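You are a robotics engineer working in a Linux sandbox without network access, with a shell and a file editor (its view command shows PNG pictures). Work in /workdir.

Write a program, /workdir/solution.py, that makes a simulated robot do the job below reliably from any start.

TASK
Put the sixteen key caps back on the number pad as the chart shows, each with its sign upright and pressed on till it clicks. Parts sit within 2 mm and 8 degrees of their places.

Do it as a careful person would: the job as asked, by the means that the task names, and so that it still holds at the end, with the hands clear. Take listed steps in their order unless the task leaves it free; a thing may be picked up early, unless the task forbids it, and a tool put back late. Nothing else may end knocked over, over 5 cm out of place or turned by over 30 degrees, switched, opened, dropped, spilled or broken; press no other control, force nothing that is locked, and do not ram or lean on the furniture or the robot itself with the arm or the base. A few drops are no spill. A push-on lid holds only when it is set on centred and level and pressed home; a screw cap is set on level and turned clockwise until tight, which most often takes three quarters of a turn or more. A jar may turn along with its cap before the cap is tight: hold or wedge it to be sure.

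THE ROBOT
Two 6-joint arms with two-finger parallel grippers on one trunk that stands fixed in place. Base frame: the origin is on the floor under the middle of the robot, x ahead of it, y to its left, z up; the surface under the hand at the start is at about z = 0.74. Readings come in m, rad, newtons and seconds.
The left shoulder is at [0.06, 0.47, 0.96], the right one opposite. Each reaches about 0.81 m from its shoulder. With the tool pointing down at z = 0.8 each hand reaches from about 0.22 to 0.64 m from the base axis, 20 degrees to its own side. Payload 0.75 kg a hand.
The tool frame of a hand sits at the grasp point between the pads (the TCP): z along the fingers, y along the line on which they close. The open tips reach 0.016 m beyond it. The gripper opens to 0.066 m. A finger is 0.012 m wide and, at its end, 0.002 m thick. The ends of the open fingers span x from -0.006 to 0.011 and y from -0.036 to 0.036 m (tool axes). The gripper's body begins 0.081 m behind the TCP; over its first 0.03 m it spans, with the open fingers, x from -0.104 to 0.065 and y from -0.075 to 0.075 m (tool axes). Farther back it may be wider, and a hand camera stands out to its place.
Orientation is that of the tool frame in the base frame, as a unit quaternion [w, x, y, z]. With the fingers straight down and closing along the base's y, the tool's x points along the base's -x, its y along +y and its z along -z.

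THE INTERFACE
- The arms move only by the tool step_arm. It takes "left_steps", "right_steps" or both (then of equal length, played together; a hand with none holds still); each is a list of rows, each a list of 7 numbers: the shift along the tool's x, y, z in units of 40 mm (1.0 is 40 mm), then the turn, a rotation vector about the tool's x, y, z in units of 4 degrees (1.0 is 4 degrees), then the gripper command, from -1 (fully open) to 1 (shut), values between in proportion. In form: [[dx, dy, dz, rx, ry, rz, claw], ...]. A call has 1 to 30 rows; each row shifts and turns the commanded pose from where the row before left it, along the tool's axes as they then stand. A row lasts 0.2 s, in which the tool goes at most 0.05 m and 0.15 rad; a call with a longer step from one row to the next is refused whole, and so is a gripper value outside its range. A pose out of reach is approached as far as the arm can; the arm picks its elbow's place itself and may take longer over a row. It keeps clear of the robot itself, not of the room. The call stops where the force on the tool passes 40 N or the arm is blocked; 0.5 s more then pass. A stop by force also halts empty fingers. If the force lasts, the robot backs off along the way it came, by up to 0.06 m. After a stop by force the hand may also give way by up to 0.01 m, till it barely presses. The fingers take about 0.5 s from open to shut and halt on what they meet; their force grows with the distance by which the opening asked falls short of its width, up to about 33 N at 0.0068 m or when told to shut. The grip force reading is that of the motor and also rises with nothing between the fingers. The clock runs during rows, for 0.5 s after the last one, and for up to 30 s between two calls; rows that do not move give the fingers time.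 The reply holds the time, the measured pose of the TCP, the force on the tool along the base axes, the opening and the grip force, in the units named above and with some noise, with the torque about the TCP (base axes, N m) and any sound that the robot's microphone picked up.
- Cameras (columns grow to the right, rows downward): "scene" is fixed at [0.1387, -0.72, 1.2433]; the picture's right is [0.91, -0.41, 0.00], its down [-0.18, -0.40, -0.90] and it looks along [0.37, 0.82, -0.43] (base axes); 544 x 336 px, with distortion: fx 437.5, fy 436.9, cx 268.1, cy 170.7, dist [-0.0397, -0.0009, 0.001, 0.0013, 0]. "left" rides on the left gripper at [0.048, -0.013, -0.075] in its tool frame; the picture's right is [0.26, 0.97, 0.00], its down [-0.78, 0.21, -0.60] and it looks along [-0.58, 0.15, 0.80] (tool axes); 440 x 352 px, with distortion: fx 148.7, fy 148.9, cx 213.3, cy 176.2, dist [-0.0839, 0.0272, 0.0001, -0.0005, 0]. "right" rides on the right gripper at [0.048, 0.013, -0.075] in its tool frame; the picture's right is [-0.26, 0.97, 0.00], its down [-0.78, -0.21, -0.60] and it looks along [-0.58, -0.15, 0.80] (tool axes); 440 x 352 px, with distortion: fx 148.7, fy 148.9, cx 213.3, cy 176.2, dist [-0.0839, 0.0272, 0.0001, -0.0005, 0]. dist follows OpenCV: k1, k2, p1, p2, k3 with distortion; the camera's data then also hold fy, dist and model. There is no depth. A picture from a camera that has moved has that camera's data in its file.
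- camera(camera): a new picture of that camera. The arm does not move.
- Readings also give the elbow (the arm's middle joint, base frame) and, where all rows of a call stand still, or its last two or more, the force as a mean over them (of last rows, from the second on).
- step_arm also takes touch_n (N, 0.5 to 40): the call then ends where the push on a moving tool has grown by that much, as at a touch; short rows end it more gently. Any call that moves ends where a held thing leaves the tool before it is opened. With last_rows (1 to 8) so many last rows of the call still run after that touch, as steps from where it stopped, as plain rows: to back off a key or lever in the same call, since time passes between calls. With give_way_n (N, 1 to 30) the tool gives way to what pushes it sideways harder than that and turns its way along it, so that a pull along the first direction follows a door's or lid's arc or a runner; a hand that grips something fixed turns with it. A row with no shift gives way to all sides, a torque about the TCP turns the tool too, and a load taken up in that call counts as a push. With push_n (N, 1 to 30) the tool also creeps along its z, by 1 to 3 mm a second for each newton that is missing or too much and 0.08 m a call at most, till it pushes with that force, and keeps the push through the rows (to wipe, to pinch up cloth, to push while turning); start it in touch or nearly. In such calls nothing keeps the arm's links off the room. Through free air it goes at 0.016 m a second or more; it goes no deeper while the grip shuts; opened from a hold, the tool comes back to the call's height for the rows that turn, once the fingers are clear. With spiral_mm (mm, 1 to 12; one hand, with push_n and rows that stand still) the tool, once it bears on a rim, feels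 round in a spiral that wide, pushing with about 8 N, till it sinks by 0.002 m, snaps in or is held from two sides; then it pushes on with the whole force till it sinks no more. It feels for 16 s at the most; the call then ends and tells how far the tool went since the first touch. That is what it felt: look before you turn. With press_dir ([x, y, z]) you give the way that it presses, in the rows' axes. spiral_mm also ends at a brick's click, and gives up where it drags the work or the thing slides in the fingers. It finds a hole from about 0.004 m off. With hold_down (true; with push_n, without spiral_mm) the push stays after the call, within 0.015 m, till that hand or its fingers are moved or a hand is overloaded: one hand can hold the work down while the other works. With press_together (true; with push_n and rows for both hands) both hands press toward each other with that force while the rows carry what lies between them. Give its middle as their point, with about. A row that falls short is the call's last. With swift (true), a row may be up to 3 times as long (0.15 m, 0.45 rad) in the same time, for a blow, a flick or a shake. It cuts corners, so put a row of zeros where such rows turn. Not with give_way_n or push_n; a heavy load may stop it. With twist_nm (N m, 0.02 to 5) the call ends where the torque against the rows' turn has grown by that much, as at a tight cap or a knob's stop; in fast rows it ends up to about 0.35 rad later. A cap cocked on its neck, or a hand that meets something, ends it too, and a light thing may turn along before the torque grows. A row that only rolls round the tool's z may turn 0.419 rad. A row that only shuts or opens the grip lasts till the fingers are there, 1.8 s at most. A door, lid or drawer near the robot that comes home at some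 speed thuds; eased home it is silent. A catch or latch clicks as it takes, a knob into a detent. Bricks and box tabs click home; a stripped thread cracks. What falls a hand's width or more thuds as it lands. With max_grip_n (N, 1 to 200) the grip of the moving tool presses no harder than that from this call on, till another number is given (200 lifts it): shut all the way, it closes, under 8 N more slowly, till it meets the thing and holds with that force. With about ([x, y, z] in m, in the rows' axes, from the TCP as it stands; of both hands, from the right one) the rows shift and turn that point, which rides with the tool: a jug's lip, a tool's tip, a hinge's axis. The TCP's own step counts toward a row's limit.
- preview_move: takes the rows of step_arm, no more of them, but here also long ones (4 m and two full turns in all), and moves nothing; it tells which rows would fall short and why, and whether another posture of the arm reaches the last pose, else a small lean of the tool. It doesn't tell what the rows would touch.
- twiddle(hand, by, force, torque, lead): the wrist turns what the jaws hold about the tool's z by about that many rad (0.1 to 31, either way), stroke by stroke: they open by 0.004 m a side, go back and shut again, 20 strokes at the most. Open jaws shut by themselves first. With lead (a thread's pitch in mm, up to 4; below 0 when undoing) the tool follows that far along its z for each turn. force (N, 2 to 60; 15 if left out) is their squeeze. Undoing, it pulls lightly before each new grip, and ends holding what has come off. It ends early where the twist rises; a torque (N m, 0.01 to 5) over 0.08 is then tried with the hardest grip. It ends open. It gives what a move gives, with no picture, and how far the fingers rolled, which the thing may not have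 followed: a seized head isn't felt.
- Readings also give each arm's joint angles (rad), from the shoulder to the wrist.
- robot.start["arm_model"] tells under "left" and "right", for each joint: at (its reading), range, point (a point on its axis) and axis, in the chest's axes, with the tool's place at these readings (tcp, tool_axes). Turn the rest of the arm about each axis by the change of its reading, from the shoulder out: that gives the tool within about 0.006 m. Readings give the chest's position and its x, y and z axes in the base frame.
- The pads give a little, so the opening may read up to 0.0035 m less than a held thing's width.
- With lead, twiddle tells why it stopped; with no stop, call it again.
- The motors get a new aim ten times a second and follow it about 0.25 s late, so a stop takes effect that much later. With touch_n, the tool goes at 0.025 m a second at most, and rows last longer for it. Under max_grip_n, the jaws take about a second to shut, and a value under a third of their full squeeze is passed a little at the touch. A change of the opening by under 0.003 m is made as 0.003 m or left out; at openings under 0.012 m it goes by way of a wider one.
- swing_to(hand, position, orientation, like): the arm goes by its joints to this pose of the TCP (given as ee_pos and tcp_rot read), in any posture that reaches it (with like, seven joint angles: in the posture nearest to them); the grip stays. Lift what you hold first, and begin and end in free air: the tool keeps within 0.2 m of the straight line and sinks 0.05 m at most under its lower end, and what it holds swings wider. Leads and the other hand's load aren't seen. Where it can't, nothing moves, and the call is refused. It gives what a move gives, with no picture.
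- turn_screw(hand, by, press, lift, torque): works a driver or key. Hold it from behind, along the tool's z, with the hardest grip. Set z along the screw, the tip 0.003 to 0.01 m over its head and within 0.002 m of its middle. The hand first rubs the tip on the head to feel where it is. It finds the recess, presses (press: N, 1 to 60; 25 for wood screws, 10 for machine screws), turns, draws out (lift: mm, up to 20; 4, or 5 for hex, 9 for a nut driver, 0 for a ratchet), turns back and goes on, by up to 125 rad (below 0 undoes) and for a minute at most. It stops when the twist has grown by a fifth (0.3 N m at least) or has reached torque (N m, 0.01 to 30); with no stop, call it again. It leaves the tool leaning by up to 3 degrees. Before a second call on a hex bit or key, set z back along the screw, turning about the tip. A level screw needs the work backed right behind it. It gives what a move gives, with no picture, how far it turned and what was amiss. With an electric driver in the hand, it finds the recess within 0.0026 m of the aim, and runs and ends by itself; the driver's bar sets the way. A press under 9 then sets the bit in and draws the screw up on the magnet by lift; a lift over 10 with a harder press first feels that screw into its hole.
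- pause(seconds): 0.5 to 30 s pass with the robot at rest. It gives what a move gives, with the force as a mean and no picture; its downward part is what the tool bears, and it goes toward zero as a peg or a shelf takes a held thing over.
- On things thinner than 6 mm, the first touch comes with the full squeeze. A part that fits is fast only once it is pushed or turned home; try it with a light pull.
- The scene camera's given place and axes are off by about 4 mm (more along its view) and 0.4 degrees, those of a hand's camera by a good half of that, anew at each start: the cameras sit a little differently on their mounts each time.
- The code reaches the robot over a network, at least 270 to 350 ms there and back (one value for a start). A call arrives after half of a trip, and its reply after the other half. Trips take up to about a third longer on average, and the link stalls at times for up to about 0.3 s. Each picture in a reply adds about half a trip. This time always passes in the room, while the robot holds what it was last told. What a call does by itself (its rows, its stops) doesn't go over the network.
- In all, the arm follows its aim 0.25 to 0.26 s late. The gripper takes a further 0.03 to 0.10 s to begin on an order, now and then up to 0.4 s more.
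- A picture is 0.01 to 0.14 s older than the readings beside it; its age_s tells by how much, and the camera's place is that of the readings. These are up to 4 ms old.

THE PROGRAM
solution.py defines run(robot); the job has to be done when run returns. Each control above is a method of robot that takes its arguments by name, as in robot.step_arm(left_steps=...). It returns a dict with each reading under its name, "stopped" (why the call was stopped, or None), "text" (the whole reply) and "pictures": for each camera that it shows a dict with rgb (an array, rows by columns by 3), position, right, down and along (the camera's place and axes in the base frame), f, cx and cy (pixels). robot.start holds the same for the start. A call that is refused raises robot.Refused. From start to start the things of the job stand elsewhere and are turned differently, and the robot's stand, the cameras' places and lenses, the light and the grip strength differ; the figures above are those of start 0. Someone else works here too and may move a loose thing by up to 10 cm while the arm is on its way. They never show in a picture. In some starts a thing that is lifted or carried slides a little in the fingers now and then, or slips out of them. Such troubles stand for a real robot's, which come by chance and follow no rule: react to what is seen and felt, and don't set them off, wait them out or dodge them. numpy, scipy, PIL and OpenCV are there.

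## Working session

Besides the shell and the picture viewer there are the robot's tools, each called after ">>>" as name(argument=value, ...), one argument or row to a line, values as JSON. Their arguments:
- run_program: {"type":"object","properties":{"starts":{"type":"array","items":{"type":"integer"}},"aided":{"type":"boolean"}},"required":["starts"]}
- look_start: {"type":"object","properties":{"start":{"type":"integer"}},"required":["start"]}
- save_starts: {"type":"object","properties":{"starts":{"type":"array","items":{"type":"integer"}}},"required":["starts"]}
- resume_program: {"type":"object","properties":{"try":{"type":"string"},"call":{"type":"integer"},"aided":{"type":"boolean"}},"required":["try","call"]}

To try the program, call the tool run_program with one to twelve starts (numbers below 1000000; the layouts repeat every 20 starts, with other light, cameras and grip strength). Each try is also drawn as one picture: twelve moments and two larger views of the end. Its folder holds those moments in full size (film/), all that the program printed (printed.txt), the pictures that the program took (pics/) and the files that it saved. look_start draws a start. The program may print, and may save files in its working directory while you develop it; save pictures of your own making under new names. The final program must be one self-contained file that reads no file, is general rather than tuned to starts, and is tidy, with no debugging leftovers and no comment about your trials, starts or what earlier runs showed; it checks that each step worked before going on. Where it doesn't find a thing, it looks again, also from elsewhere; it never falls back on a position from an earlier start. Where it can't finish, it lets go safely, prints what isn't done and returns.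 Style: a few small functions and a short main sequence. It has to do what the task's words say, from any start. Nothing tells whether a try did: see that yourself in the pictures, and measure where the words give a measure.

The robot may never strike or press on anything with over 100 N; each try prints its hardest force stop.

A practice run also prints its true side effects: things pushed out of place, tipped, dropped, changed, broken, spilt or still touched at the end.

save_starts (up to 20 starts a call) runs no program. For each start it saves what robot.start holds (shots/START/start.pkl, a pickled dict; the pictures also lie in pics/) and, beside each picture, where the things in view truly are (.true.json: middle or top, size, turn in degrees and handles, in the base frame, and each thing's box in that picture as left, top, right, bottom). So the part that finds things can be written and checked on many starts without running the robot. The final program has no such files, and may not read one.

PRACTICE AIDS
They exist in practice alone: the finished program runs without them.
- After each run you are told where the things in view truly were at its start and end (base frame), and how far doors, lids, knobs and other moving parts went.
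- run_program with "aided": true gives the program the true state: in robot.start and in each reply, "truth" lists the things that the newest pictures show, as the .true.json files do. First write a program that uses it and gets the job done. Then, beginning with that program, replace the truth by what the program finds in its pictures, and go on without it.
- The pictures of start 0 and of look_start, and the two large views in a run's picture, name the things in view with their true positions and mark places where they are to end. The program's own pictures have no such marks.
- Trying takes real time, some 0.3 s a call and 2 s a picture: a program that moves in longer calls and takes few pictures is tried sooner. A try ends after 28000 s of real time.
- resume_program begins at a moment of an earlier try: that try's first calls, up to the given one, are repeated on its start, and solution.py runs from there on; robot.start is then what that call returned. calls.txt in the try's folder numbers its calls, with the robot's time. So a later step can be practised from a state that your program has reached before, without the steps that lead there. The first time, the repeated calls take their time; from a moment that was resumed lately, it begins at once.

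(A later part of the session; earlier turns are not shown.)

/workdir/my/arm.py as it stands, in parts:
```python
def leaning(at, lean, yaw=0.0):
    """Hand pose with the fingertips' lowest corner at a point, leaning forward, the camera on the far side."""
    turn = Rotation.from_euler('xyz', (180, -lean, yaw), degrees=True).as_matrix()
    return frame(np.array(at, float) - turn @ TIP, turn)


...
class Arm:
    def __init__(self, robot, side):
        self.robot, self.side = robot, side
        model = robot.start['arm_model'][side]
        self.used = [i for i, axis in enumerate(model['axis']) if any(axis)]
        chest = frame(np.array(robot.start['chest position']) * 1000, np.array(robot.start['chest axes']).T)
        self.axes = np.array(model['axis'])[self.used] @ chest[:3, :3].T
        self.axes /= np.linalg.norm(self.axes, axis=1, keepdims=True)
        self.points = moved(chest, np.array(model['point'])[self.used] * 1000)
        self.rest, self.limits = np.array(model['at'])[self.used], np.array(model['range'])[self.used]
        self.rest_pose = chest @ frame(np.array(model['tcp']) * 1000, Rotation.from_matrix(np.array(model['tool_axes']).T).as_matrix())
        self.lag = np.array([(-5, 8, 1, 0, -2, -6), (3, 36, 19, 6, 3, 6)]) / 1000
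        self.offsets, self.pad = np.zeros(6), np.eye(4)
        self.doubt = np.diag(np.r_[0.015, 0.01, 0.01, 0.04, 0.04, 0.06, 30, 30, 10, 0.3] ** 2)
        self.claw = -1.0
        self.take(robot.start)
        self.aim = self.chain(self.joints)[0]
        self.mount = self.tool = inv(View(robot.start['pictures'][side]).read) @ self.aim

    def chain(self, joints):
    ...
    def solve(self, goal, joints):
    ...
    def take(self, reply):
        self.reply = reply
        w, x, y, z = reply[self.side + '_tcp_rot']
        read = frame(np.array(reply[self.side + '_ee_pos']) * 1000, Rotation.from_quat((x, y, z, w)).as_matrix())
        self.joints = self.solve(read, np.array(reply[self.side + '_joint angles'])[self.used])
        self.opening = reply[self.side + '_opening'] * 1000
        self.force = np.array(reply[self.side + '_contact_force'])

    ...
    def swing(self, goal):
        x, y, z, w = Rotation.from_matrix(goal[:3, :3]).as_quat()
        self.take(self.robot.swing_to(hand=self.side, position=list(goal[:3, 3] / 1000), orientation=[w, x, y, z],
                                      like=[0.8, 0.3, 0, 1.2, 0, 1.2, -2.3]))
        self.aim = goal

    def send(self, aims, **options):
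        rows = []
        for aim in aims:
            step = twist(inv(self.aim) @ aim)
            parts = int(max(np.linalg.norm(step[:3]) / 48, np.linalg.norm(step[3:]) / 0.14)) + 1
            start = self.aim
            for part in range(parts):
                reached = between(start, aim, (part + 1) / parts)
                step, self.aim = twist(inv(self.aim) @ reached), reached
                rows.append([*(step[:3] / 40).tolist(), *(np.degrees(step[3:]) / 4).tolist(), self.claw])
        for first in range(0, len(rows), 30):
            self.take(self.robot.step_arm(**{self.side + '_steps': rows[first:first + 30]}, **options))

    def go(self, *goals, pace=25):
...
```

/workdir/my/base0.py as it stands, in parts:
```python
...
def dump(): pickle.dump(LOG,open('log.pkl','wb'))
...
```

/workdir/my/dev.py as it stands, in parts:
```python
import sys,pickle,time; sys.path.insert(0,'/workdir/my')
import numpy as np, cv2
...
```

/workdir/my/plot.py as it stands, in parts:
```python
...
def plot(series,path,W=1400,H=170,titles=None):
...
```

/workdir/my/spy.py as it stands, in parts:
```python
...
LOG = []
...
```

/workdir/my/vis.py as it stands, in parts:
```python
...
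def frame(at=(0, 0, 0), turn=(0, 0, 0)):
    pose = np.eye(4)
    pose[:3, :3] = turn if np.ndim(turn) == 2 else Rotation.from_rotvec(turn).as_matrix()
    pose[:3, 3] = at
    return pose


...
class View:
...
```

```bash
cd /workdir; cat > my/rep.py <<'E'
import sys; sys.path.insert(0,'/workdir/my')
from dev import *
exec(open('/workdir/my/vis.py').read()); exec(open('/workdir/my/arm.py').read())
def unpack(r):
    r=dict(r); r['pictures']={c:{**p,'rgb':cv2.imdecode(p['rgb'],1)} for c,p in r['pictures'].items()}; return r
class Fake:
    def __init__(s,start): s.start=unpack(start)
def replay(path,side='right'):
    L=pickle.load(open(path,'rb')); arm=Arm(Fake(L[0][2]),side); aim=arm.aim; out=[]
    for e in L[1:]:
        if e[0]=='swing_to' and e[1]['hand']==side:
            w,x,y,z=e[1]['orientation']; aim=frame(np.array(e[1]['position'])*1000,Rotation.from_quat((x,y,z,w)).as_matrix())
        elif e[0]=='step_arm' and side+'_steps' in e[1]:
            for r in e[1][side+'_steps']: aim=aim@frame(np.array(r[:3])*40,np.radians(np.array(r[3:6])*4))
        else: continue
        arm.take(e[2]); qa=arm.solve(aim,arm.joints); P,J=arm.chain(arm.joints)
        W=np.r_[np.array(e[2][side+'_contact_force'])/1000,e[2][side+'_moment']]
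        out.append((e[2]['time'],qa,arm.joints.copy(),J.T@W,J,W))
    return out
E
python3 - <<'E'
exec(open('/workdir/my/rep.py').read())
np.set_printoptions(precision=2,suppress=True,linewidth=200)
o=replay('runs/006_start1/log.pkl')
for t,qa,q,tau,J,W in o: print(t,np.round((q-qa)*1000,1),tau, W[:3]*1000)
A=np.array([(q-qa) for t,qa,q,tau,J,W in o[9:]]); T=np.array([x[3] for x in o[9:]])
for j in range(6):
    c=np.polyfit(A[:,j],T[:,j],1); print(j,c,np.std(T[:,j]-np.polyval(c,A[:,j])))
print(o[12][4])
E
```

```text
5.7 [-5.8  5.1  6.   3.4 -3.   7.9] [-0.16 -1.06 -0.76 -0.07 -0.09  0.09] [0.4 0.2 2. ]
8.4 [ 4.6 12.2 12.8  2.   3.8  7.3] [-0.47  0.88  2.04  0.25  1.25  0.03] [-4.2 -5.4 -0.1]
11.0 [ 2.9  8.7 10.8 -3.6 -0.8 11.3] [ 0.57 -0.45 -0.49  0.05 -0.22  0.02] [0.1 1.4 0.6]
13.0 [  0.8   9.4  15.1   0.8 -10.3   1.4] [-0.1  -1.31 -1.26 -0.28 -0.39 -0.02] [1.9 1.3 1.8]
14.8 [ 2.2 33.9  0.2  5.4  4.9 -5.3] [ 0.18  0.65 -1.11 -0.1  -0.74 -0.02] [ 4.5  3.6 -2.8]
16.8 [-5.2  5.2  0.4  4.9  5.9 -6. ] [-0.01 -1.3  -0.87 -0.09 -0.16  0.01] [0.5 0.4 2.2]
18.8 [ -8.5  15.4   6.9  12.8   0.9 -17.7] [ 0.09 -0.18 -0.01  0.    0.   -0.01] [-0.4 -0.1  0.4]
21.3 [-6.3 14.9  8.8  6.   0.1 -7.5] [-0.19  0.34  0.16  0.04  0.07  0.04] [ 0.3 -0.1 -0.6]
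23.3 [-0.3 32.9 12.   7.5  3.4 -4.9] [0.15 1.5  0.79 0.17 0.07 0.04] [ 0.   0.4 -2.8]
26.1 [-7.9  9.8 17.8  7.  -0.8 -6.4] [-1.71  0.59  1.96 -0.06  1.54 -0.  ] [-3.5 -7.3  1.1]
28.1 [-1.  17.8  9.8  1.2  5.3 -0.1] [-0.69  1.17  1.88  0.21  1.12  0.02] [-3.5 -5.  -0.4]
30.2 [-1.9  9.9  9.3  5.   4.3 -2.2] [-0.35  0.14  1.07  0.1   0.92  0.05] [-3.1 -3.6  1.1]
32.2 [-1.8 32.1  6.1  2.3  8.4 -1.8] [-0.79  0.94  1.31  0.07  0.76 -0.05] [-1.7 -3.6 -0.5]
34.2 [-1.4  7.9  9.6  4.3 -4.4 -3. ] [-0.01 -1.16 -1.01 -0.21 -0.32 -0.01] [1.4 1.4 1.5]
36.0 [-1.4  7.2  6.   3.8 -1.4 -4.5] [-0.38 -1.53 -1.07 -0.3  -0.19 -0.  ] [1.4 0.6 2.3]
37.8 [-1.7  5.4  5.7  5.7 -1.5 -6.2] [ 0.08 -1.48 -0.61 -0.08  0.12  0.01] [-0.7 -0.4  2.8]
39.6 [-1.8 -1.   9.5  2.4 -2.8 -4.8] [-0.08 -2.22 -1.16 -0.3  -0.01 -0.01] [ 0.  -0.1  3.8]
41.4 [-1.9 -1.7  5.4 -1.7  3.  -7.1] [-0.21 -3.08 -0.2  -0.29  1.1  -0.08] [-4.8 -5.2  7.1]
43.2 [-5.  -2.7  4.8 -3.1  3.2 -5.6] [-0.45 -3.37 -1.17 -0.43  0.46 -0.02] [-1.7 -2.6  6.5]
45.0 [-7.1 -4.5  7.2 -7.4 -1.7 -4. ] [-1.16 -3.88 -1.41 -0.56  0.53  0.  ] [-0.9 -3.4  7.4]
46.8 [-7.5 -6.7  2.9 -4.6  4.2 -6.8] [-0.59 -4.78 -1.28 -0.51  0.93 -0.01] [-3.9 -5.   9.7]
48.6 [ -7.8 -10.    1.1  -4.7   7.7  -9.1] [-0.9  -5.55 -1.27 -0.62  1.28 -0.04] [-4.9 -6.7 11.6]
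50.5 [ -9.1 -13.6   2.7  -7.1   3.6  -8.3] [-1.09 -5.81 -1.71 -0.74  1.08 -0.01] [-3.7 -5.8 11.6]
52.2 [ -8.9 -16.4   2.7 -10.7   4.7  -6.9] [-1.15 -7.33 -2.3  -0.92  1.2  -0.07] [-4.3 -6.6 14.5]
54.0 [ -8.9 -20.1  -0.1  -7.8  10.7  -9.5] [-0.75 -8.86 -2.61 -0.9   1.5  -0.02] [-6.8 -8.  17.7]
55.7 [-10.7 -19.8  -2.  -11.3   7.8  -8.8] [-1.4  -8.31 -2.73 -1.04  1.24 -0.04] [-4.5 -7.3 16.2]
57.4 [-13.   18.5   2.9 -15.3 -23.7   8.6] [-0.75 -1.76 -3.94 -0.82 -2.52  0.05] [11.3  9.  -1.5]
59.1 [-12.2  19.9  -0.3 -14.3 -17.    8.7] [-0.3   0.67  1.11  0.14  0.62 -0.02] [-2.3 -3.  -0.1]
61.2 [ 0.1 47.7  3.4  3.5  4.9 -0.3] [0.31 1.33 0.8  0.24 0.12 0.02] [-0.7  0.1 -2.1]
0 [77.09 -0.19] 0.3994032216557707
1 [164.3   -3.37] 1.402052467773602
2 [200.94  -1.77] 1.3121215048929493
3 [38.   -0.25] 0.2962526170523358
4 [83.85  0.51] 0.5778957741246156
5 [3.38 0.  ] 0.029202082302321176
[[-425.8  -100.02 -181.93 -127.74  -67.9    -0.04]
 [ 439.2  -126.8  -230.66   59.45 -185.24    0.13]
 [   0.   -606.31 -330.55  -74.37  -31.26   -0.02]
 [   0.     -0.79   -0.79    0.57   -0.8     0.49]
 [   0.      0.62    0.62    0.72    0.37   -0.03]
 [   1.      0.      0.     -0.4    -0.47   -0.87]]
```

```bash
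cd /workdir; cat > my/exp2.py <<'E'


def main(robot):
    left, arm = Arm(robot, 'left'), Arm(robot, 'right')
    left.go(frame((0, 180, 0)) @ left.pose)
    arm.swing(leaning((510, -50, 815), 30))
    q0 = arm.solve(arm.aim, arm.joints)
    def to(q, tag, pic=False, rows=1):
        arm.send([arm.chain(q)[0]] * rows)
        LOG.append(('id', tag, (q, arm.joints.copy())))
        if pic: robot.camera(camera='right')
    for i in range(5): to(q0, 'still', True)
    for o in (30, 66, 20, 30):
        arm.claw = 1 - o / 33; to(q0, 'jaws', True)
    for i in range(3): to(q0, 'still', True)
    scale = np.array([1.2, 3, 2.2, 1.5, 1.5, 2.5]) / 1000
    for k in list(range(1, 11)) + list(range(9, -11, -1)) + list(range(-9, 11)):
        to(q0 + k * scale, 'all')
    to(q0, 'back')
    for j in (3, 4):
        for k in (8, 4, 0, -4, -8, -4, 0, 4, 8, 0):
            to(q0 + np.eye(6)[j] * k * 0.002, 'j%d' % j)
E
cat my/vis.py my/arm.py my/spy.py my/exp2.py > solution.py
```

```text
(no output)
```

>>> run_program(
  starts=[1,4],
)

```text
start 1: the program ran to its end; ended at 106 s after 97 calls; force stops 0; side effects: none; picture: runs/007_start1/film.png
truly, at the start (base frame, m): key cap middle [0.582, 0.093, 0.753], turned -94.0 degrees; key cap middle [0.52, -0.192, 0.753], turned -85.0 degrees; key cap middle [0.452, 0.038, 0.753], turned -77.0 degrees; key cap middle [0.455, 0.092, 0.753], turned -85.0 degrees; key cap middle [0.454, -0.247, 0.753], turned -81.0 degrees; key cap middle [0.522, 0.143, 0.753], turned -85.0 degrees; key cap middle [0.521, 0.042, 0.753], turned -93.0 degrees; key cap middle [0.587, -0.191, 0.753], turned -100.0 degrees; key cap middle [0.452, 0.145, 0.753], turned -79.0 degrees; key cap middle [0.517, -0.247, 0.753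], turned -94.0 degrees; key cap middle [0.457, -0.194, 0.753], turned -86.0 degrees; key cap middle [0.523, -0.142, 0.753], turned -79.0 degrees; key cap middle [0.453, -0.141, 0.753], turned -80.0 degrees; key cap middle [0.518, 0.096, 0.753], turned -90.0 degrees; key cap middle [0.584, 0.043, 0.753], turned -91.0 degrees; key cap middle [0.586, -0.142, 0.753], turned -96.0 degrees
truly, at the end (base frame, m): key cap middle [0.582, 0.093, 0.753], turned -94.0 degrees; key cap middle [0.52, -0.192, 0.753], turned -85.0 degrees; key cap middle [0.452, 0.038, 0.753], turned -77.0 degrees; key cap middle [0.455, 0.092, 0.753], turned -85.0 degrees; key cap middle [0.454, -0.247, 0.753], turned -81.0 degrees; key cap middle [0.522, 0.143, 0.753], turned -85.0 degrees; key cap middle [0.521, 0.042, 0.753], turned -93.0 degrees; key cap middle [0.587, -0.191, 0.753], turned -100.0 degrees; key cap middle [0.452, 0.145, 0.753], turned -79.0 degrees; key cap middle [0.517, -0.247, 0.753], turned -94.0 degrees; key cap middle [0.457, -0.194, 0.753], turned -86.0 degrees; key cap middle [0.523, -0.142, 0.753], turned -79.0 degrees; key cap middle [0.453, -0.141, 0.753], turned -80.0 degrees; key cap middle [0.518, 0.096, 0.753], turned -90.0 degrees; key cap middle [0.584, 0.043, 0.753], turned -91.0 degrees; key cap middle [0.586, -0.142, 0.753], turned -96.0 degrees
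real 109 cpu 2

start 4: the program ran to its end; ended at 104 s after 97 calls; force stops 0; side effects: none; picture: runs/007_start4/film.png
truly, at the start (base frame, m): key cap middle [0.582, 0.093, 0.753], turned -94.0 degrees; key cap middle [0.52, -0.192, 0.753], turned -85.0 degrees; key cap middle [0.452, 0.038, 0.753], turned -77.0 degrees; key cap middle [0.455, 0.092, 0.753], turned -85.0 degrees; key cap middle [0.454, -0.247, 0.753], turned -81.0 degrees; key cap middle [0.522, 0.143, 0.753], turned -85.0 degrees; key cap middle [0.521, 0.042, 0.753], turned -93.0 degrees; key cap middle [0.587, -0.191, 0.753], turned -100.0 degrees; key cap middle [0.452, 0.145, 0.753], turned -79.0 degrees; key cap middle [0.517, -0.247, 0.753], turned -94.0 degrees; key cap middle [0.457, -0.194, 0.753], turned -86.0 degrees; key cap middle [0.523, -0.142, 0.753], turned -79.0 degrees; key cap middle [0.453, -0.141, 0.753], turned -80.0 degrees; key cap middle [0.518, 0.096, 0.753], turned -90.0 degrees; key cap middle [0.584, 0.043, 0.753], turned -91.0 degrees; key cap middle [0.586, -0.142, 0.753], turned -96.0 degrees
truly, at the end (base frame, m): key cap middle [0.582, 0.093, 0.753], turned -94.0 degrees; key cap middle [0.52, -0.192, 0.753], turned -85.0 degrees; key cap middle [0.452, 0.038, 0.753], turned -77.0 degrees; key cap middle [0.455, 0.092, 0.753], turned -85.0 degrees; key cap middle [0.454, -0.247, 0.753], turned -81.0 degrees; key cap middle [0.522, 0.143, 0.753], turned -85.0 degrees; key cap middle [0.521, 0.042, 0.753], turned -93.0 degrees; key cap middle [0.587, -0.191, 0.753], turned -100.0 degrees; key cap middle [0.452, 0.145, 0.753], turned -79.0 degrees; key cap middle [0.517, -0.247, 0.753], turned -94.0 degrees; key cap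 middle [0.457, -0.194, 0.753], turned -86.0 degrees; key cap middle [0.523, -0.142, 0.753], turned -79.0 degrees; key cap middle [0.453, -0.141, 0.753], turned -80.0 degrees; key cap middle [0.518, 0.096, 0.753], turned -90.0 degrees; key cap middle [0.584, 0.043, 0.753], turned -91.0 degrees; key cap middle [0.586, -0.142, 0.753], turned -96.0 degrees
real 104 cpu 2
```

```bash
cd /workdir; cat my/plot.py; python3 - <<'E'
exec(open('/workdir/my/rep.py').read())
np.set_printoptions(precision=1,suppress=True,linewidth=200)
rows=[]
for s in (1,4):
    L=pickle.load(open(f'runs/007_start{s}/log.pkl','rb')); arm=Arm(Fake(L[0][2]),'right')
    q0=None; D=[]
    for e in L[1:]:
        if e[0]=='step_arm': r=e[2]
        if e[0]=='id':
            q,j=e[2]; q0=q if q0 is None else q0
            raw=np.array(r['right_joint angles'])[arm.used]
            D.append((q-q0,j-q0,raw-q0))
            if e[1] in('still','jaws') or e[1][0]=='j': print(e[1],(q-q0)[3:5]*1000,(j-q0)*1000,(raw-q0)*1000,np.array(r['right_ee_pos'])*1000)
        if e[0]=='camera':
            p=View(unpack(e[2])['pictures']['right']).read@arm.mount; print('   pic',' '*60,p[:3,3],(arm.solve(p,q0)-q0)*1000)
    rows.append(np.array(D)*1000)
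pickle.dump(rows,open('my/q.pkl','wb'))
E
```

```text
import numpy as np, cv2
def plot(series,path,W=1400,H=170,titles=None):
    out=[]
    cols=[(0,0,200),(200,0,0),(0,150,0),(0,140,200),(150,0,150)]
    for k,ss in enumerate(series):
        im=np.full((H,W,3),255,'u1')
        lo=min(np.nanmin(s) for s in ss); hi=max(np.nanmax(s) for s in ss)+1e-9
        if lo<0<hi: y=int(H-8-(0-lo)/(hi-lo)*(H-16)); cv2.line(im,(0,y),(W,y),(200,200,200))
        for c,s in zip(cols,ss):
            pts=np.array([(40+i*(W-50)/max(1,len(s)-1),H-8-(v-lo)/(hi-lo)*(H-16)) for i,v in enumerate(s)]).astype(int)
            cv2.polylines(im,[pts],False,c,1,cv2.LINE_AA)
            for p in pts: cv2.circle(im,tuple(map(int,p)),2,c,-1)
        cv2.putText(im,'%.2f'%hi,(0,12),0,0.4,0);cv2.putText(im,'%.2f'%lo,(0,H-4),0,0.4,0)
        if titles: cv2.putText(im,titles[k],(0,H//2),0,0.45,0)
        im[-1]=0; out.append(im)
    cv2.imwrite(path,np.vstack(out))
still [0. 0.] [-2.6  9.3 20.2  3.1 -0.9  2. ] [-2.8  9.  20.6  3.9 -0.6  2.4] [499.2 -56.3 816.8]
   pic                                                              [501.8 -56.3 817.4] [-5.5 17.1  2.6  6.3 10.3 -6.4]
still [0. 0.] [-2.3 10.  18.4  3.5  0.2  1.7] [-2.8  9.  19.6  3.9 -0.6  2.4] [499.2 -56.  816.9]
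   pic                                                              [501.8 -55.9 817.4] [-5.2 17.7  1.5  6.3 10.2 -6.3]
still [0. 0.] [-2.2 10.8 16.8  3.7  0.9  1.3] [-2.8 11.  19.6  3.9 -0.6  2.4] [499.3 -55.8 816.9]
   pic                                                              [501.9 -55.7 817.5] [-5.2 18.1  0.3  6.5 10.2 -6.6]
still [0. 0.] [-2.5 11.4 14.7  4.4  2.2  0. ] [-2.8 11.  17.6  3.9 -0.6  1.4] [499.6 -55.7 817.2]
   pic                                                              [501.9 -55.7 817.6] [-5.1 17.9  0.6  6.2 10.1 -6.6]
still [0. 0.] [-2.2 11.9 13.6  4.6  2.8 -0.1] [-2.8 11.  17.6  3.9 -0.6  1.4] [499.6 -55.5 817.2]
   pic                                                              [502.  -55.5 817.6] [-4.9 18.3 -0.2  6.3 10.  -6.7]
jaws [0. 0.] [-1.5 11.  16.8  0.6 -4.7  3. ] [-2.8 11.  17.6  1.9 -4.6  1.4] [499.8 -54.7 817.2]
   pic                                                              [502.5 -54.6 817.5] [-4.6 19.9 -2.2  4.8  7.  -6.7]
jaws [0. 0.] [-1.6 12.4 13.7  0.3 -1.5  1.9] [-0.8 11.  15.6 -0.1 -4.6  4.4] [500.1 -54.8 817.3]
   pic                                                              [502.7 -54.9 817.7] [-4.6 19.6 -1.5  1.6  6.9 -4.2]
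jaws [0. 0.] [-1.2 16.6  4.9  2.4 13.   2.9] [-0.8 14.   8.6  3.9  9.4  4.4] [499.9 -55.6 817.1]
   pic                                                              [502.5 -55.8 817.4] [-4.7 22.8 -8.3  4.8 19.  -4.1]
jaws [0. 0.] [-1.2 15.7  7.   1.9 11.9  3.7] [-0.8 16.   8.6  3.9 11.4  2.4] [499.7 -55.8 817. ]
   pic                                                              [502.3 -56.1 817.2] [-4.6 23.2 -9.   5.4 21.4 -4.6]
still [0. 0.] [-1.8 15.9  5.9  4.6 13.2  1.2] [-0.8 14.   8.6  3.9 11.4  2.4] [499.7 -55.9 817. ]
   pic                                                              [502.3 -56.1 817.1] [-4.8 23.1 -8.4  5.4 20.9 -4.5]
still [0. 0.] [-1.8 16.1  6.   4.5 13.   1.3] [-0.8 14.   8.6  3.9 11.4  2.4] [499.7 -55.9 816.9]
   pic                                                              [502.3 -56.1 817.1] [-4.8 23.1 -8.5  5.5 21.  -4.5]
still [0. 0.] [-1.8 16.1  6.   4.5 13.   1.3] [-0.8 14.   8.6  3.9 11.4  2.4] [499.7 -55.9 816.9]
   pic                                                              [502.3 -56.1 817.1] [-4.8 23.1 -8.5  5.7 21.  -4.6]
j3 [16.  0.] [ 5.9 36.1 19.8 14.  -0.7  5.8] [ 6.2 35.  20.6 15.9 -0.6  4.4] [491.8 -55.  800.2]
j3 [8. 0.] [ 4.8 34.8 21.   6.8 -2.6  4.9] [ 6.2 35.  19.6  6.9 -0.6  4.4] [493.2 -55.7 801.1]
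j3 [0. 0.] [ 4.4 35.5 17.9  2.2 -1.5  2.2] [ 4.2 35.  19.6 -0.1 -0.6  4.4] [494.4 -55.7 802. ]
j3 [-8.  0.] [ 4.5 33.3 18.9  0.6 -1.7  1. ] [ 4.2 34.  19.6 -2.1 -0.6  4.4] [494.6 -55.7 803.1]
j3 [-16.   0.] [ 4.6 32.2 15.8 -7.5 -6.   3.6] [ 4.2 32.  19.6 -9.1 -9.6  4.4] [496.6 -54.5 805.5]
j3 [-8.  0.] [ 3.9 30.3 19.8 -9.9 -0.3  3.2] [  4.2  30.   19.6 -10.1   1.4   4.4] [496.2 -56.7 805.3]
j3 [0. 0.] [ 4.2 30.6 17.7 -0.5  1.8  3.8] [ 4.2 30.  19.6 -2.1  1.4  4.4] [495.1 -55.9 805.1]
j3 [8. 0.] [ 3.9 31.3 15.4  7.5  4.6  2.2] [ 4.2 30.  19.6  4.9  2.4  4.4] [494.4 -55.6 804.8]
j3 [16.  0.] [ 3.7 31.  14.5 12.5  3.3  1.4] [ 4.2 30.  19.6 10.9  1.4  4.4] [494.1 -54.9 804.9]
j3 [0. 0.] [ 3.8 29.6 16.7  9.4  1.7  3.7] [ 4.2 28.  17.6 10.9  1.4  4.4] [494.3 -55.1 805.3]
j4 [ 0. 16.] [ 3.7 29.8 14.8  5.1 12.1  3.1] [ 4.2 28.  17.6  3.9  9.4  4.4] [494.5 -56.9 805.8]
j4 [0. 8.] [ 3.6 28.1 15.2  4.8 14.4  0.3] [ 4.2 28.  15.6  4.9 13.4  1.4] [494.5 -57.3 806.6]
j4 [0. 0.] [ 3.4 28.1 14.2  7.4  6.4 -3.7] [ 4.2 28.  15.6  6.9  6.4 -2.6] [495.  -55.5 807. ]
j4 [ 0. -8.] [ 3.  27.2 14.4  6.7  3.8 -5.3] [ 2.2 28.  14.6  4.9  4.4 -2.6] [495.5 -55.2 807.6]
j4 [  0. -16.] [ 3.2 27.4 12.6  2.4 -6.4  1.4] [ 2.2 27.  12.6  1.9 -5.6  1.4] [497.  -53.1 808.7]
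j4 [ 0. -8.] [ 3.6 28.8  8.8  2.  -6.7  1.5] [ 2.2 27.  12.6  1.9 -9.6  1.4] [497.5 -52.2 809.2]
j4 [0. 0.] [ 2.9 27.7  9.   4.7 10.4 -0.7] [ 2.2 27.  12.6  1.9  8.4  1.4] [496.3 -55.4 809. ]
j4 [0. 8.] [ 3.2 27.6  9.   2.9  7.9  1.1] [ 2.2 27.  12.6  1.9  4.4  1.4] [496.6 -54.9 809.3]
j4 [ 0. 16.] [ 2.6 27.7  8.5  3.  19.  -0.2] [ 2.2 27.  12.6  1.9 16.4  1.4] [496.1 -57.1 809. ]
j4 [0. 0.] [ 2.8 26.5 10.9  2.3 -2.1  1.5] [ 2.2 27.  12.6  1.9 -2.6  1.4] [497.3 -53.6 809.7]
still [0. 0.] [-3.9 13.  13.3  2.9  4.5  5.1] [-4.9 13.6 13.3  4.5  5.7  3.4] [500.3 -56.7 816.7]
   pic                                                              [498.  -55.2 816.1] [ 2.  14.7 12.5 -0.8  9.  12.6]
still [0. 0.] [-3.6 13.4 12.1  3.2  5.3  4.9] [-4.9 13.6 12.3  4.5  5.7  3.4] [500.3 -56.5 816.8]
   pic                                                              [498.1 -55.  816.2] [ 2.1 15.2 11.3 -0.7  9.1 12.2]
still [0. 0.] [-3.4 14.4  9.9  3.6  6.5  4.3] [-2.9 13.6 12.3  4.5  5.7  3.4] [500.4 -56.2 816.9]
   pic                                                              [498.2 -54.7 816.2] [ 2.3 15.6 10.6 -0.8  9.1 12.2]
still [0. 0.] [-3.4 12.9 11.8  4.5  4.4  4.5] [-2.9 13.6 10.3  4.5  5.7  3.4] [500.2 -56.  817.2]
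   pic                                                              [498.1 -54.3 816.2] [ 2.7 16.6  8.5  0.1 10.  11.3]
still [0. 0.] [-3.2 13.2 11.2  4.5  4.7  4.4] [-2.9 14.6 10.3  4.5  5.7  3.4] [500.2 -55.9 817.2]
   pic                                                              [498.1 -54.1 816.2] [ 2.9 17.   7.7  0.1 10.1 11.1]
jaws [0. 0.] [-3.  14.8  9.   6.9  1.3  2. ] [-2.9 14.6  8.3  7.5  2.7  1.4] [500.3 -54.7 816.9]
   pic                                                              [498.2 -53.2 815.9] [ 2.7 17.4  7.7  2.7  5.2  9.2]
jaws [0. 0.] [-3.  15.7  7.6  3.8  6.5  0.3] [-2.9 14.6  8.3  2.5  3.7  1.4] [500.5 -55.6 816.9]
   pic                                                              [498.3 -53.8 816.1] [ 3.4 17.3  8.4 -2.6  7.5 10.5]
jaws [0. 0.] [-3.1 14.5 10.3  5.2 -3.4  0. ] [-2.9 14.6  8.3  4.5 -1.3  0.4] [500.7 -54.3 816.9]
   pic                                                              [498.7 -52.8 816.2] [ 2.8 17.7  7.1  0.1  2.9  8.5]
jaws [0. 0.] [-3.  14.9  9.4  2.4  2.6  0.1] [-2.9 14.6  8.3  0.5  2.7  0.4] [500.7 -55.3 817. ]
   pic                                                              [498.8 -53.4 816.1] [ 3.2 18.4  6.7 -4.   6.3  8.6]
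still [0. 0.] [-2.9 15.3  8.8  2.4  2.7  0.2] [-2.9 14.6  8.3  0.5  2.7  0.4] [500.7 -55.2 816.9]
   pic                                                              [498.7 -53.4 815.9] [ 3.4 18.4  7.3 -4.2  5.8  8.8]
still [0. 0.] [-2.6 15.6  8.8  2.3  2.7  0.6] [-2.9 16.6  8.3  0.5  2.7  0.4] [500.6 -55.1 816.8]
   pic                                                              [498.6 -53.3 815.8] [ 3.6 18.6  7.3 -4.3  5.7  8.9]
still [0. 0.] [-2.3 15.9  8.8  2.1  2.5  1.1] [-2.9 16.6  8.3  0.5  2.7  0.4] [500.5 -55.  816.6]
   pic                                                              [498.5 -53.3 815.7] [ 3.9 18.8  7.3 -4.4  5.7  9.1]
j3 [16.  0.] [ 6.4 31.7 22.7 15.7 -1.4  3.2] [ 6.1 34.6 18.3 14.5  2.7  3.4] [491.3 -54.7 801.8]
j3 [8. 0.] [ 5.7 33.  13.6 13.   5.7  2.8] [ 6.1 32.6 13.3 11.5  5.7  5.4] [493.  -54.5 803.9]
j3 [0. 0.] [ 6.1 31.9 15.3  5.7 -2.8  3. ] [ 6.1 32.6 13.3  5.5 -1.3  3.4] [494.2 -53.5 804.8]
j3 [-8.  0.] [ 5.6 32.1 13.3 -0.7  6.7  3.4] [ 6.1 32.6 13.3 -1.5  5.7  3.4] [494.9 -55.4 805.5]
j3 [-16.   0.] [ 5.5 32.3 11.9 -7.4 -0.1  4.3] [ 6.1 32.6 12.3 -8.5  0.7  3.4] [496.5 -54.3 806.5]
j3 [-8.  0.] [ 5.7 32.3 11.5 -9.9 -1.   3.8] [ 6.1 30.6 12.3 -8.5 -1.3  3.4] [496.9 -54.1 806.9]
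j3 [0. 0.] [ 5.  32.6  9.1  0.2  4.7 -0. ] [ 6.1 30.6 12.3 -1.5  2.7  1.4] [495.9 -54.3 806.6]
j3 [8. 0.] [ 5.3 30.5 12.6  6.2  2.7  1.9] [ 6.1 30.6 13.3  5.5  2.7  1.4] [494.7 -54.  806.3]
j3 [16.  0.] [ 5.3 30.3 12.5 11.4  3.7  2.9] [ 4.1 30.6 12.3 12.5  3.7  1.4] [494.  -53.8 806.1]
j3 [0. 0.] [ 4.6 29.6 13.4  4.4  6.   1.4] [ 4.1 28.6 12.3  5.5  5.7  1.4] [494.9 -55.1 806.6]
j4 [ 0. 16.] [ 4.9 30.6 10.   2.4 18.4  1.4] [ 4.1 28.6 12.3  2.5 16.7  1.4] [494.7 -56.7 806.9]
j4 [0. 8.] [ 4.6 30.1 10.8  2.1 13.6  2.5] [ 4.1 28.6 12.3  2.5 12.7  1.4] [495.1 -56.1 807.1]
j4 [0. 0.] [ 4.4 29.7 10.6  2.   5.   2.2] [ 4.1 28.6 12.3  2.5  3.7  1.4] [495.9 -54.5 807.7]
j4 [ 0. -8.] [ 4.  28.7 11.7  2.4 -2.1  1.3] [ 4.1 28.6 12.3  2.5 -3.3  1.4] [496.4 -53.5 808.1]
j4 [  0. -16.] [ 4.  28.4 11.3  1.3 -8.8  1.3] [ 4.1 28.6 12.3  2.5 -8.3  1.4] [497.1 -52.2 808.7]
j4 [ 0. -8.] [  4.8  28.4  11.8  -2.2 -14.1   5.4] [  4.1  28.6  12.3   0.5 -13.3   1.4] [497.5 -51.2 809. ]
j4 [0. 0.] [ 4.2 28.  12.1 -4.9 -4.2  5.8] [ 4.1 27.6 12.3 -2.5 -4.3  3.4] [497.4 -53.5 809. ]
j4 [0. 8.] [ 3.6 28.8  9.6  1.1  8.3  2.7] [ 4.1 27.6 12.3  0.5  5.7  3.4] [496.4 -55.2 808.5]
j4 [ 0. 16.] [ 3.4 28.3 10.2  0.1  9.9  2.8] [ 4.1 27.6 12.3  0.5  9.7  3.4] [496.4 -55.7 808.6]
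j4 [0. 0.] [ 3.4 28.2  8.8  4.5 10.4 -0.1] [ 4.1 27.6 10.3  4.5  9.7  1.4] [496.1 -55.2 808.8]
```

```bash
cd /workdir; python3 - <<'E'
import sys; sys.path.insert(0,'my')
import pickle,numpy as np
from plot import plot
R=pickle.load(open('my/q.pkl','rb'))
plot([[R[0][:,0,j],R[0][:,2,j],R[1][:,2,j]] for j in range(6)],'my/a.png',titles=['j0','j1','j3','j4','j5','j6'],H=165)
E
```

```text
(no output)
```

View /workdir/my/a.png

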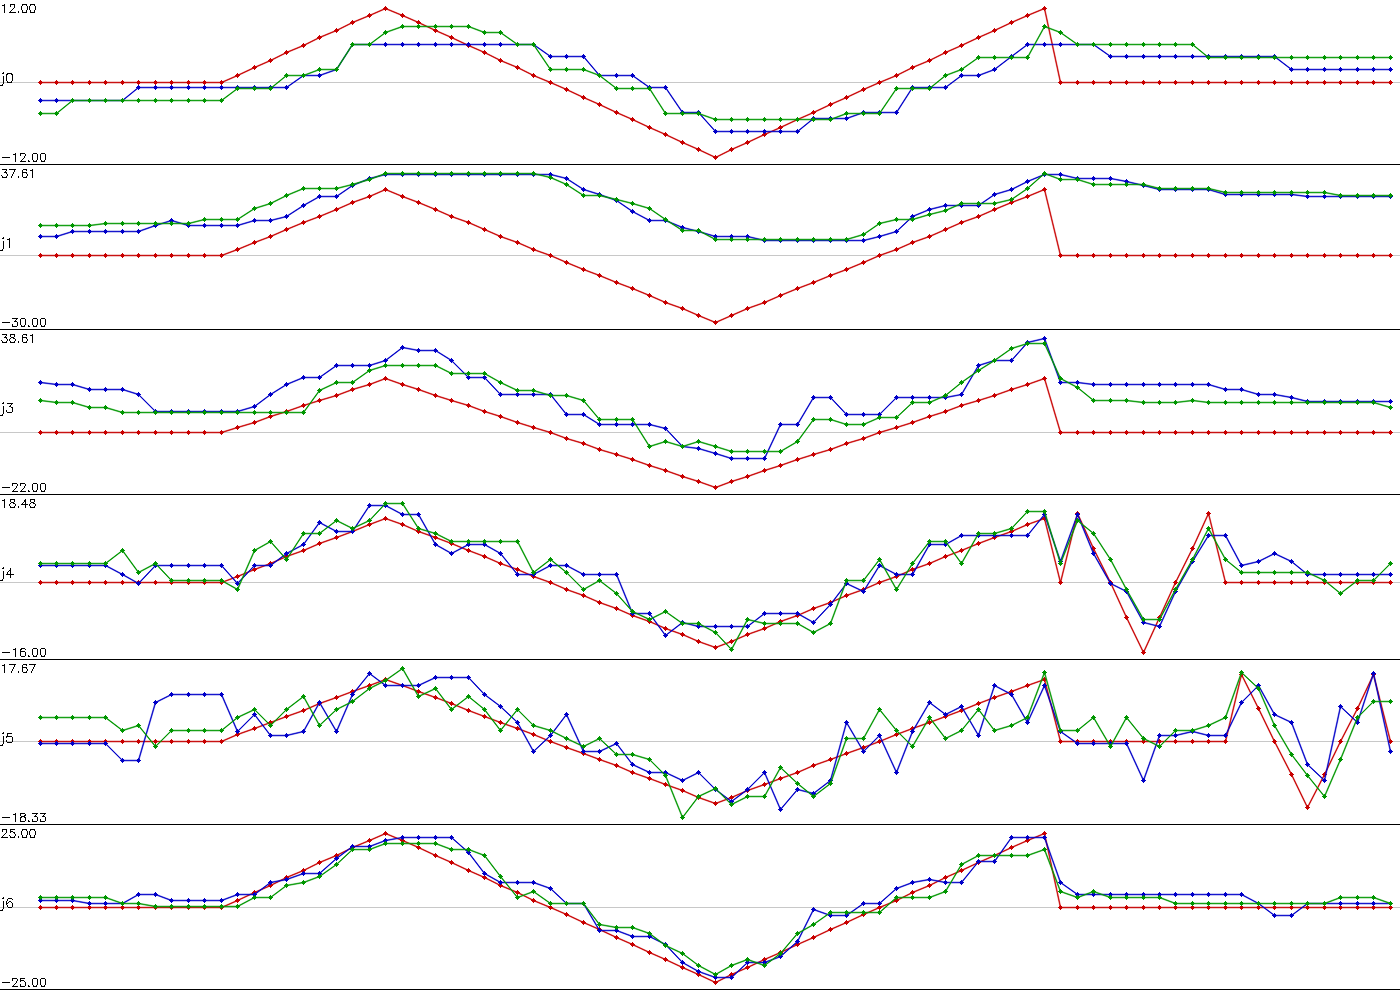

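```bash
cd /workdir; cat > my/exp2.py <<'E'


def main(robot):
    left, arm = Arm(robot, 'left'), Arm(robot, 'right')
    left.go(frame((0, 180, 0)) @ left.pose)
    home = leaning((510, -50, 840), 30)
    arm.swing(home)
    def do(tag, rows, **o):
        arm.take(robot.step_arm(right_steps=rows, **o))
        LOG.append(('id', tag, (arm.joints.copy(), np.array(arm.reply['right_ee_pos']) * 1000, arm.reply['time'], arm.force)))
    row = lambda d: [d / 40, 0, 0, 0, 0, 0, -1]
    N = 10
    for i in range(N): do('tiny1e-3', [row(1e-3 * (-1) ** i)])
    for i in range(N): do('tiny.05', [row(.05 * (-1) ** i)])
    for i in range(N): do('tiny.3', [row(.3 * (-1) ** i)])
    for i in range(N): do('then still', [row(.3 * (-1) ** i), row(0), row(0), row(0)])
    for i in range(N): do('touch', [row(.3 * (-1) ** i)], touch_n=30)
    for i in range(N): do('give', [row(.3 * (-1) ** i)], give_way_n=30)
    for i in range(N): do('swift', [row(.3 * (-1) ** i)], swift=True)
    for i in range(N):
        arm.swing(frame((.3 * (-1) ** i, 0, 0)) @ home)
        LOG.append(('id', 'swing', (arm.joints.copy(), np.array(arm.reply['right_ee_pos']) * 1000, arm.reply['time'], arm.force)))
    for i in range(6): do('push', [row(0)], push_n=1, press_dir=list(home[2, :3] * -1))
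    print(arm.reply['text'])
E
cat my/vis.py my/arm.py my/spy.py my/exp2.py > solution.py
```

```text
(no output)
```

>>> run_program(
  starts=[1],
)

```text
start 1: the program ran to its end; ended at 106 s after 88 calls; force stops 0; side effects: none; picture: runs/008_start1/film.png
truly, at the start (base frame, m): key cap middle [0.582, 0.093, 0.753], turned -94.0 degrees; key cap middle [0.52, -0.192, 0.753], turned -85.0 degrees; key cap middle [0.452, 0.038, 0.753], turned -77.0 degrees; key cap middle [0.455, 0.092, 0.753], turned -85.0 degrees; key cap middle [0.454, -0.247, 0.753], turned -81.0 degrees; key cap middle [0.522, 0.143, 0.753], turned -85.0 degrees; key cap middle [0.521, 0.042, 0.753], turned -93.0 degrees; key cap middle [0.587, -0.191, 0.753], turned -100.0 degrees; key cap middle [0.452, 0.145, 0.753], turned -79.0 degrees; key cap middle [0.517, -0.247, 0.753], turned -94.0 degrees; key cap middle [0.457, -0.194, 0.753], turned -86.0 degrees; key cap middle [0.523, -0.142, 0.753], turned -79.0 degrees; key cap middle [0.453, -0.141, 0.753], turned -80.0 degrees; key cap middle [0.518, 0.096, 0.753], turned -90.0 degrees; key cap middle [0.584, 0.043, 0.753], turned -91.0 degrees; key cap middle [0.586, -0.142, 0.753], turned -96.0 degrees
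truly, at the end (base frame, m): key cap middle [0.582, 0.093, 0.753], turned -94.0 degrees; key cap middle [0.52, -0.192, 0.753], turned -85.0 degrees; key cap middle [0.452, 0.038, 0.753], turned -77.0 degrees; key cap middle [0.455, 0.092, 0.753], turned -85.0 degrees; key cap middle [0.454, -0.247, 0.753], turned -81.0 degrees; key cap middle [0.522, 0.143, 0.753], turned -85.0 degrees; key cap middle [0.521, 0.042, 0.753], turned -93.0 degrees; key cap middle [0.587, -0.191, 0.753], turned -100.0 degrees; key cap middle [0.452, 0.145, 0.753], turned -79.0 degrees; key cap middle [0.517, -0.247, 0.753], turned -94.0 degrees; key cap middle [0.457, -0.194, 0.753], turned -86.0 degrees; key cap middle [0.523, -0.142, 0.753], turned -79.0 degrees; key cap middle [0.453, -0.141, 0.753], turned -80.0 degrees; key cap middle [0.518, 0.096, 0.753], turned -90.0 degrees; key cap middle [0.584, 0.043, 0.753], turned -91.0 degrees; key cap middle [0.586, -0.142, 0.753], turned -96.0 degrees
time: 105.5
left_ee_pos: [0.2779, 0.2626, 1.0958]
left_tcp_rot: [0.01, 0.004, 1.0, -0.007]
left_contact_force: [0.2, 0.0, -0.7]
left_moment: [-0.03, -0.02, 0.02]
left_opening: 0.0659
left_grasp_force: 0.0
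left_joint angles: [0.764, -0.204, 0.0, 1.677, -0.003, 1.646, 0.756]
left_elbow: [0.0581, 0.472, 1.266]
right_ee_pos: [0.4999, -0.0531, 0.8393]
right_tcp_rot: [0.009, 0.968, 0.002, 0.251]
right_contact_force: [1.4, 1.3, 0.7]
right_moment: [-0.03, 0.03, 0.04]
right_opening: 0.0659
right_grasp_force: 0.0
right_joint angles: [0.887, 0.829, 0.0, 1.1, -0.494, 0.949, -2.023]
right_elbow: [0.225, -0.268, 1.1192]
right joints allow a turn about the tool's z of: [5.061, -1.047]
chest position: [-0.0001, -0.0001, 0.9598]
chest axes: [[1.0, 0.0, 0.0], [0.0, 1.0, 0.0], [0.0, 0.0, 1.0]]
real 88 cpu 1
```

```bash
cd /workdir; python3 - <<'E'
import pickle,numpy as np
np.set_printoptions(precision=1,suppress=True,linewidth=200)
L=pickle.load(open('runs/008_start1/log.pkl','rb'))
D={}
for e in L:
    if e[0]=='id': D.setdefault(e[1],[]).append(e[2])
q0=D['tiny1e-3'][0][0]
for k,v in D.items():
    q=np.array([x[0] for x in v])-q0; p=np.array([x[1] for x in v])
    print(k,'sd q',np.diff(q,axis=0).std(0)*1000/1.41,'sd p',np.round(np.diff(p,axis=0).std(0)/1.41,2).tolist(),'dt',np.diff([x[2] for x in v]).mean().round(2),'mean',q.mean(0)*1000)
    print('    j5',q[:,4]*1000)
for x in D['push']: print((x[0]-q0)*1000,x[1],x[3])
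E
```

```text
tiny1e-3 sd q [0.3 0.4 0.7 0.8 0.8 0.9] sd p [0.04, 0.06, 0.06] dt 1.08 mean [ 0.5  1.3 -2.4 -0.8 -0.8 -0.4]
    j5 [ 0.   0.9 -0.1  0.9 -2.1 -1.6 -1.9 -1.6 -1.2 -0.9]
tiny.05 sd q [0.2 0.2 0.3 0.6 0.2 0.9] sd p [0.08, 0.07, 0.06] dt 1.08 mean [ 2.   3.5 -5.9 -1.8 -0.8 -0.7]
    j5 [-2.7 -2.4 -1.5 -0.8 -0.2 -0.1 -0.3 -0.1 -0.  -0. ]
tiny.3 sd q [0.1 0.4 0.8 0.1 0.4 0.5] sd p [0.09, 0.07, 0.06] dt 1.08 mean [ 2.3  5.  -7.3 -0.6 -1.3 -4.5]
    j5 [-1.4 -0.8 -1.1 -0.5 -0.8 -1.4 -2.2 -1.9 -1.9 -1.2]
then still sd q [0.2 0.2 0.5 0.7 0.3 0.2] sd p [0.04, 0.06, 0.05] dt 1.69 mean [ 3.1  5.9 -6.  -2.6 -3.  -3.9]
    j5 [-1.7 -2.8 -3.2 -3.4 -3.1 -3.1 -3.  -3.2 -3.5 -3.6]
touch sd q [0.1 0.5 1.  0.5 1.  0.7] sd p [0.08, 0.08, 0.1] dt 1.11 mean [ 4.2  7.3 -6.  -4.9 -3.2 -2.7]
    j5 [-3.6 -3.5 -3.3 -2.8 -2.8 -2.7 -2.9 -4.1 -4.9 -0.9]
give sd q [0.2 0.3 0.7 0.8 0.8 0.7] sd p [0.03, 0.04, 0.03] dt 1.09 mean [ 4.7  7.  -5.2 -5.1 -2.9 -2.1]
    j5 [-0.4 -0.  -1.8 -4.7 -4.2 -3.8 -3.8 -3.6 -3.3 -3.3]
swift sd q [0.  0.2 0.5 0.1 0.3 0.2] sd p [0.05, 0.05, 0.05] dt 1.09 mean [ 4.8  8.4 -8.9 -4.6 -1.6 -3. ]
    j5 [-3.  -2.9 -2.6 -2.6 -1.3 -1.3 -0.7 -0.7 -0.7 -0.7]
swing sd q [0.  0.2 0.3 0.1 0.2 0.1] sd p [0.03, 0.03, 0.03] dt 1.11 mean [ 4.8  9.  -9.1 -4.7 -2.  -2.8]
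    j5 [-0.5 -0.9 -1.  -1.7 -1.9 -2.5 -2.7 -2.7 -2.7 -3. ]
push sd q [0.4 0.2 0.3 1.9 0.4 1.5] sd p [0.07, 0.13, 0.05] dt 1.1 mean [ 4.9  9.5 -8.4 -4.6 -3.9 -2. ]
    j5 [-0.4 -2.3 -3.4 -4.1 -6.3 -6.9]
[ 5.3  9.6 -9.2 -6.  -0.4 -1.8] [499.7 -53.6 839.7] [ 2.1  2.5 -0.5]
[ 5.1  9.6 -9.2 -4.9 -2.3 -2.2] [499.8 -53.3 839.7] [2.1 1.6 0.9]
[ 4.3  9.4 -9.2 -1.5 -3.4 -4.5] [499.8 -53.2 839.6] [1.4 1.6 0. ]
[ 4.2  9.4 -8.5 -1.7 -4.1 -4.2] [499.8 -53.3 839.4] [1.  1.3 0.5]
[ 5.2  9.7 -7.6 -6.6 -6.3  0. ] [500.  -53.  839.4] [1.3 2.4 0.7]
[ 5.2  9.3 -6.5 -6.9 -6.9  0.5] [499.9 -53.1 839.3] [1.4 1.3 0.7]
```

```bash
cd /workdir; cat > my/exp2.py <<'E'


def main(robot):
    left, arm = Arm(robot, 'left'), Arm(robot, 'right')
    left.go(frame((0, 180, 0)) @ left.pose)
    home = leaning((510, -50, 840), 30)
    arm.swing(home)
    def do(tag, rows, **o):
        arm.take(robot.step_arm(right_steps=rows, **o))
        LOG.append(('id', tag, (arm.joints.copy(), np.array(arm.reply['right_ee_pos']) * 1000, arm.reply['time'], arm.force)))
    row = lambda d, r=0, c=-1: [0, d / 40, 0, r / 4, 0, 0, c]
    N = 12
    for i in range(N): do('rot.02', [row(0, .02 * (-1) ** i)])
    for i in range(N): do('rot.3', [row(0, .3 * (-1) ** i)])
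    for i in range(N): do('y1', [row(1 * (-1) ** i)])
    for i in range(N): do('y3', [row(3 * (-1) ** i)])
    for i in range(N): do('y10', [row(10 * (-1) ** i)])
    for i in range(N): do('y10 in 10', [row(1 * (-1) ** i)] * 10)
    for i in range(N): do('y10 in 10 + still', [row(1 * (-1) ** i)] * 10 + [row(0)] * 8)
    for i in range(N): do('y10 in 30', [row(.333 * (-1) ** i)] * 30)
    for i in range(N): do('y10 touch', [row(10 * (-1) ** i)], touch_n=30)
    for i in range(N):
        arm.swing(home @ frame((0, 10 * (i % 2), 0)))
        LOG.append(('id', 'swing', (arm.joints.copy(), np.array(arm.reply['right_ee_pos']) * 1000, arm.reply['time'], arm.force)))
    for i in range(N): do('jaws', [row(0, 0, .1 * (i % 2))])
E
cat my/vis.py my/arm.py my/spy.py my/exp2.py > solution.py
```

```text
(no output)
```

>>> run_program(
  starts=[1],
)

```text
start 1: the program ran to its end; ended at 287 s after 134 calls; force stops 0; side effects: none; picture: runs/009_start1/film.png
truly, at the start (base frame, m): key cap middle [0.582, 0.093, 0.753], turned -94.0 degrees; key cap middle [0.52, -0.192, 0.753], turned -85.0 degrees; key cap middle [0.452, 0.038, 0.753], turned -77.0 degrees; key cap middle [0.455, 0.092, 0.753], turned -85.0 degrees; key cap middle [0.454, -0.247, 0.753], turned -81.0 degrees; key cap middle [0.522, 0.143, 0.753], turned -85.0 degrees; key cap middle [0.521, 0.042, 0.753], turned -93.0 degrees; key cap middle [0.587, -0.191, 0.753], turned -100.0 degrees; key cap middle [0.452, 0.145, 0.753], turned -79.0 degrees; key cap middle [0.517, -0.247, 0.753], turned -94.0 degrees; key cap middle [0.457, -0.194, 0.753], turned -86.0 degrees; key cap middle [0.523, -0.142, 0.753], turned -79.0 degrees; key cap middle [0.453, -0.141, 0.753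], turned -80.0 degrees; key cap middle [0.518, 0.096, 0.753], turned -90.0 degrees; key cap middle [0.584, 0.043, 0.753], turned -91.0 degrees; key cap middle [0.586, -0.142, 0.753], turned -96.0 degrees
truly, at the end (base frame, m): key cap middle [0.582, 0.093, 0.753], turned -94.0 degrees; key cap middle [0.52, -0.192, 0.753], turned -85.0 degrees; key cap middle [0.452, 0.038, 0.753], turned -77.0 degrees; key cap middle [0.455, 0.092, 0.753], turned -85.0 degrees; key cap middle [0.454, -0.247, 0.753], turned -81.0 degrees; key cap middle [0.522, 0.143, 0.753], turned -85.0 degrees; key cap middle [0.521, 0.042, 0.753], turned -93.0 degrees; key cap middle [0.587, -0.191, 0.753], turned -100.0 degrees; key cap middle [0.452, 0.145, 0.753], turned -79.0 degrees; key cap middle [0.517, -0.247, 0.753], turned -94.0 degrees; key cap middle [0.457, -0.194, 0.753], turned -86.0 degrees; key cap middle [0.523, -0.142, 0.753], turned -79.0 degrees; key cap middle [0.453, -0.141, 0.753], turned -80.0 degrees; key cap middle [0.518, 0.096, 0.753], turned -90.0 degrees; key cap middle [0.584, 0.043, 0.753], turned -91.0 degrees; key cap middle [0.586, -0.142, 0.753], turned -96.0 degrees
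real 220 cpu 2
```

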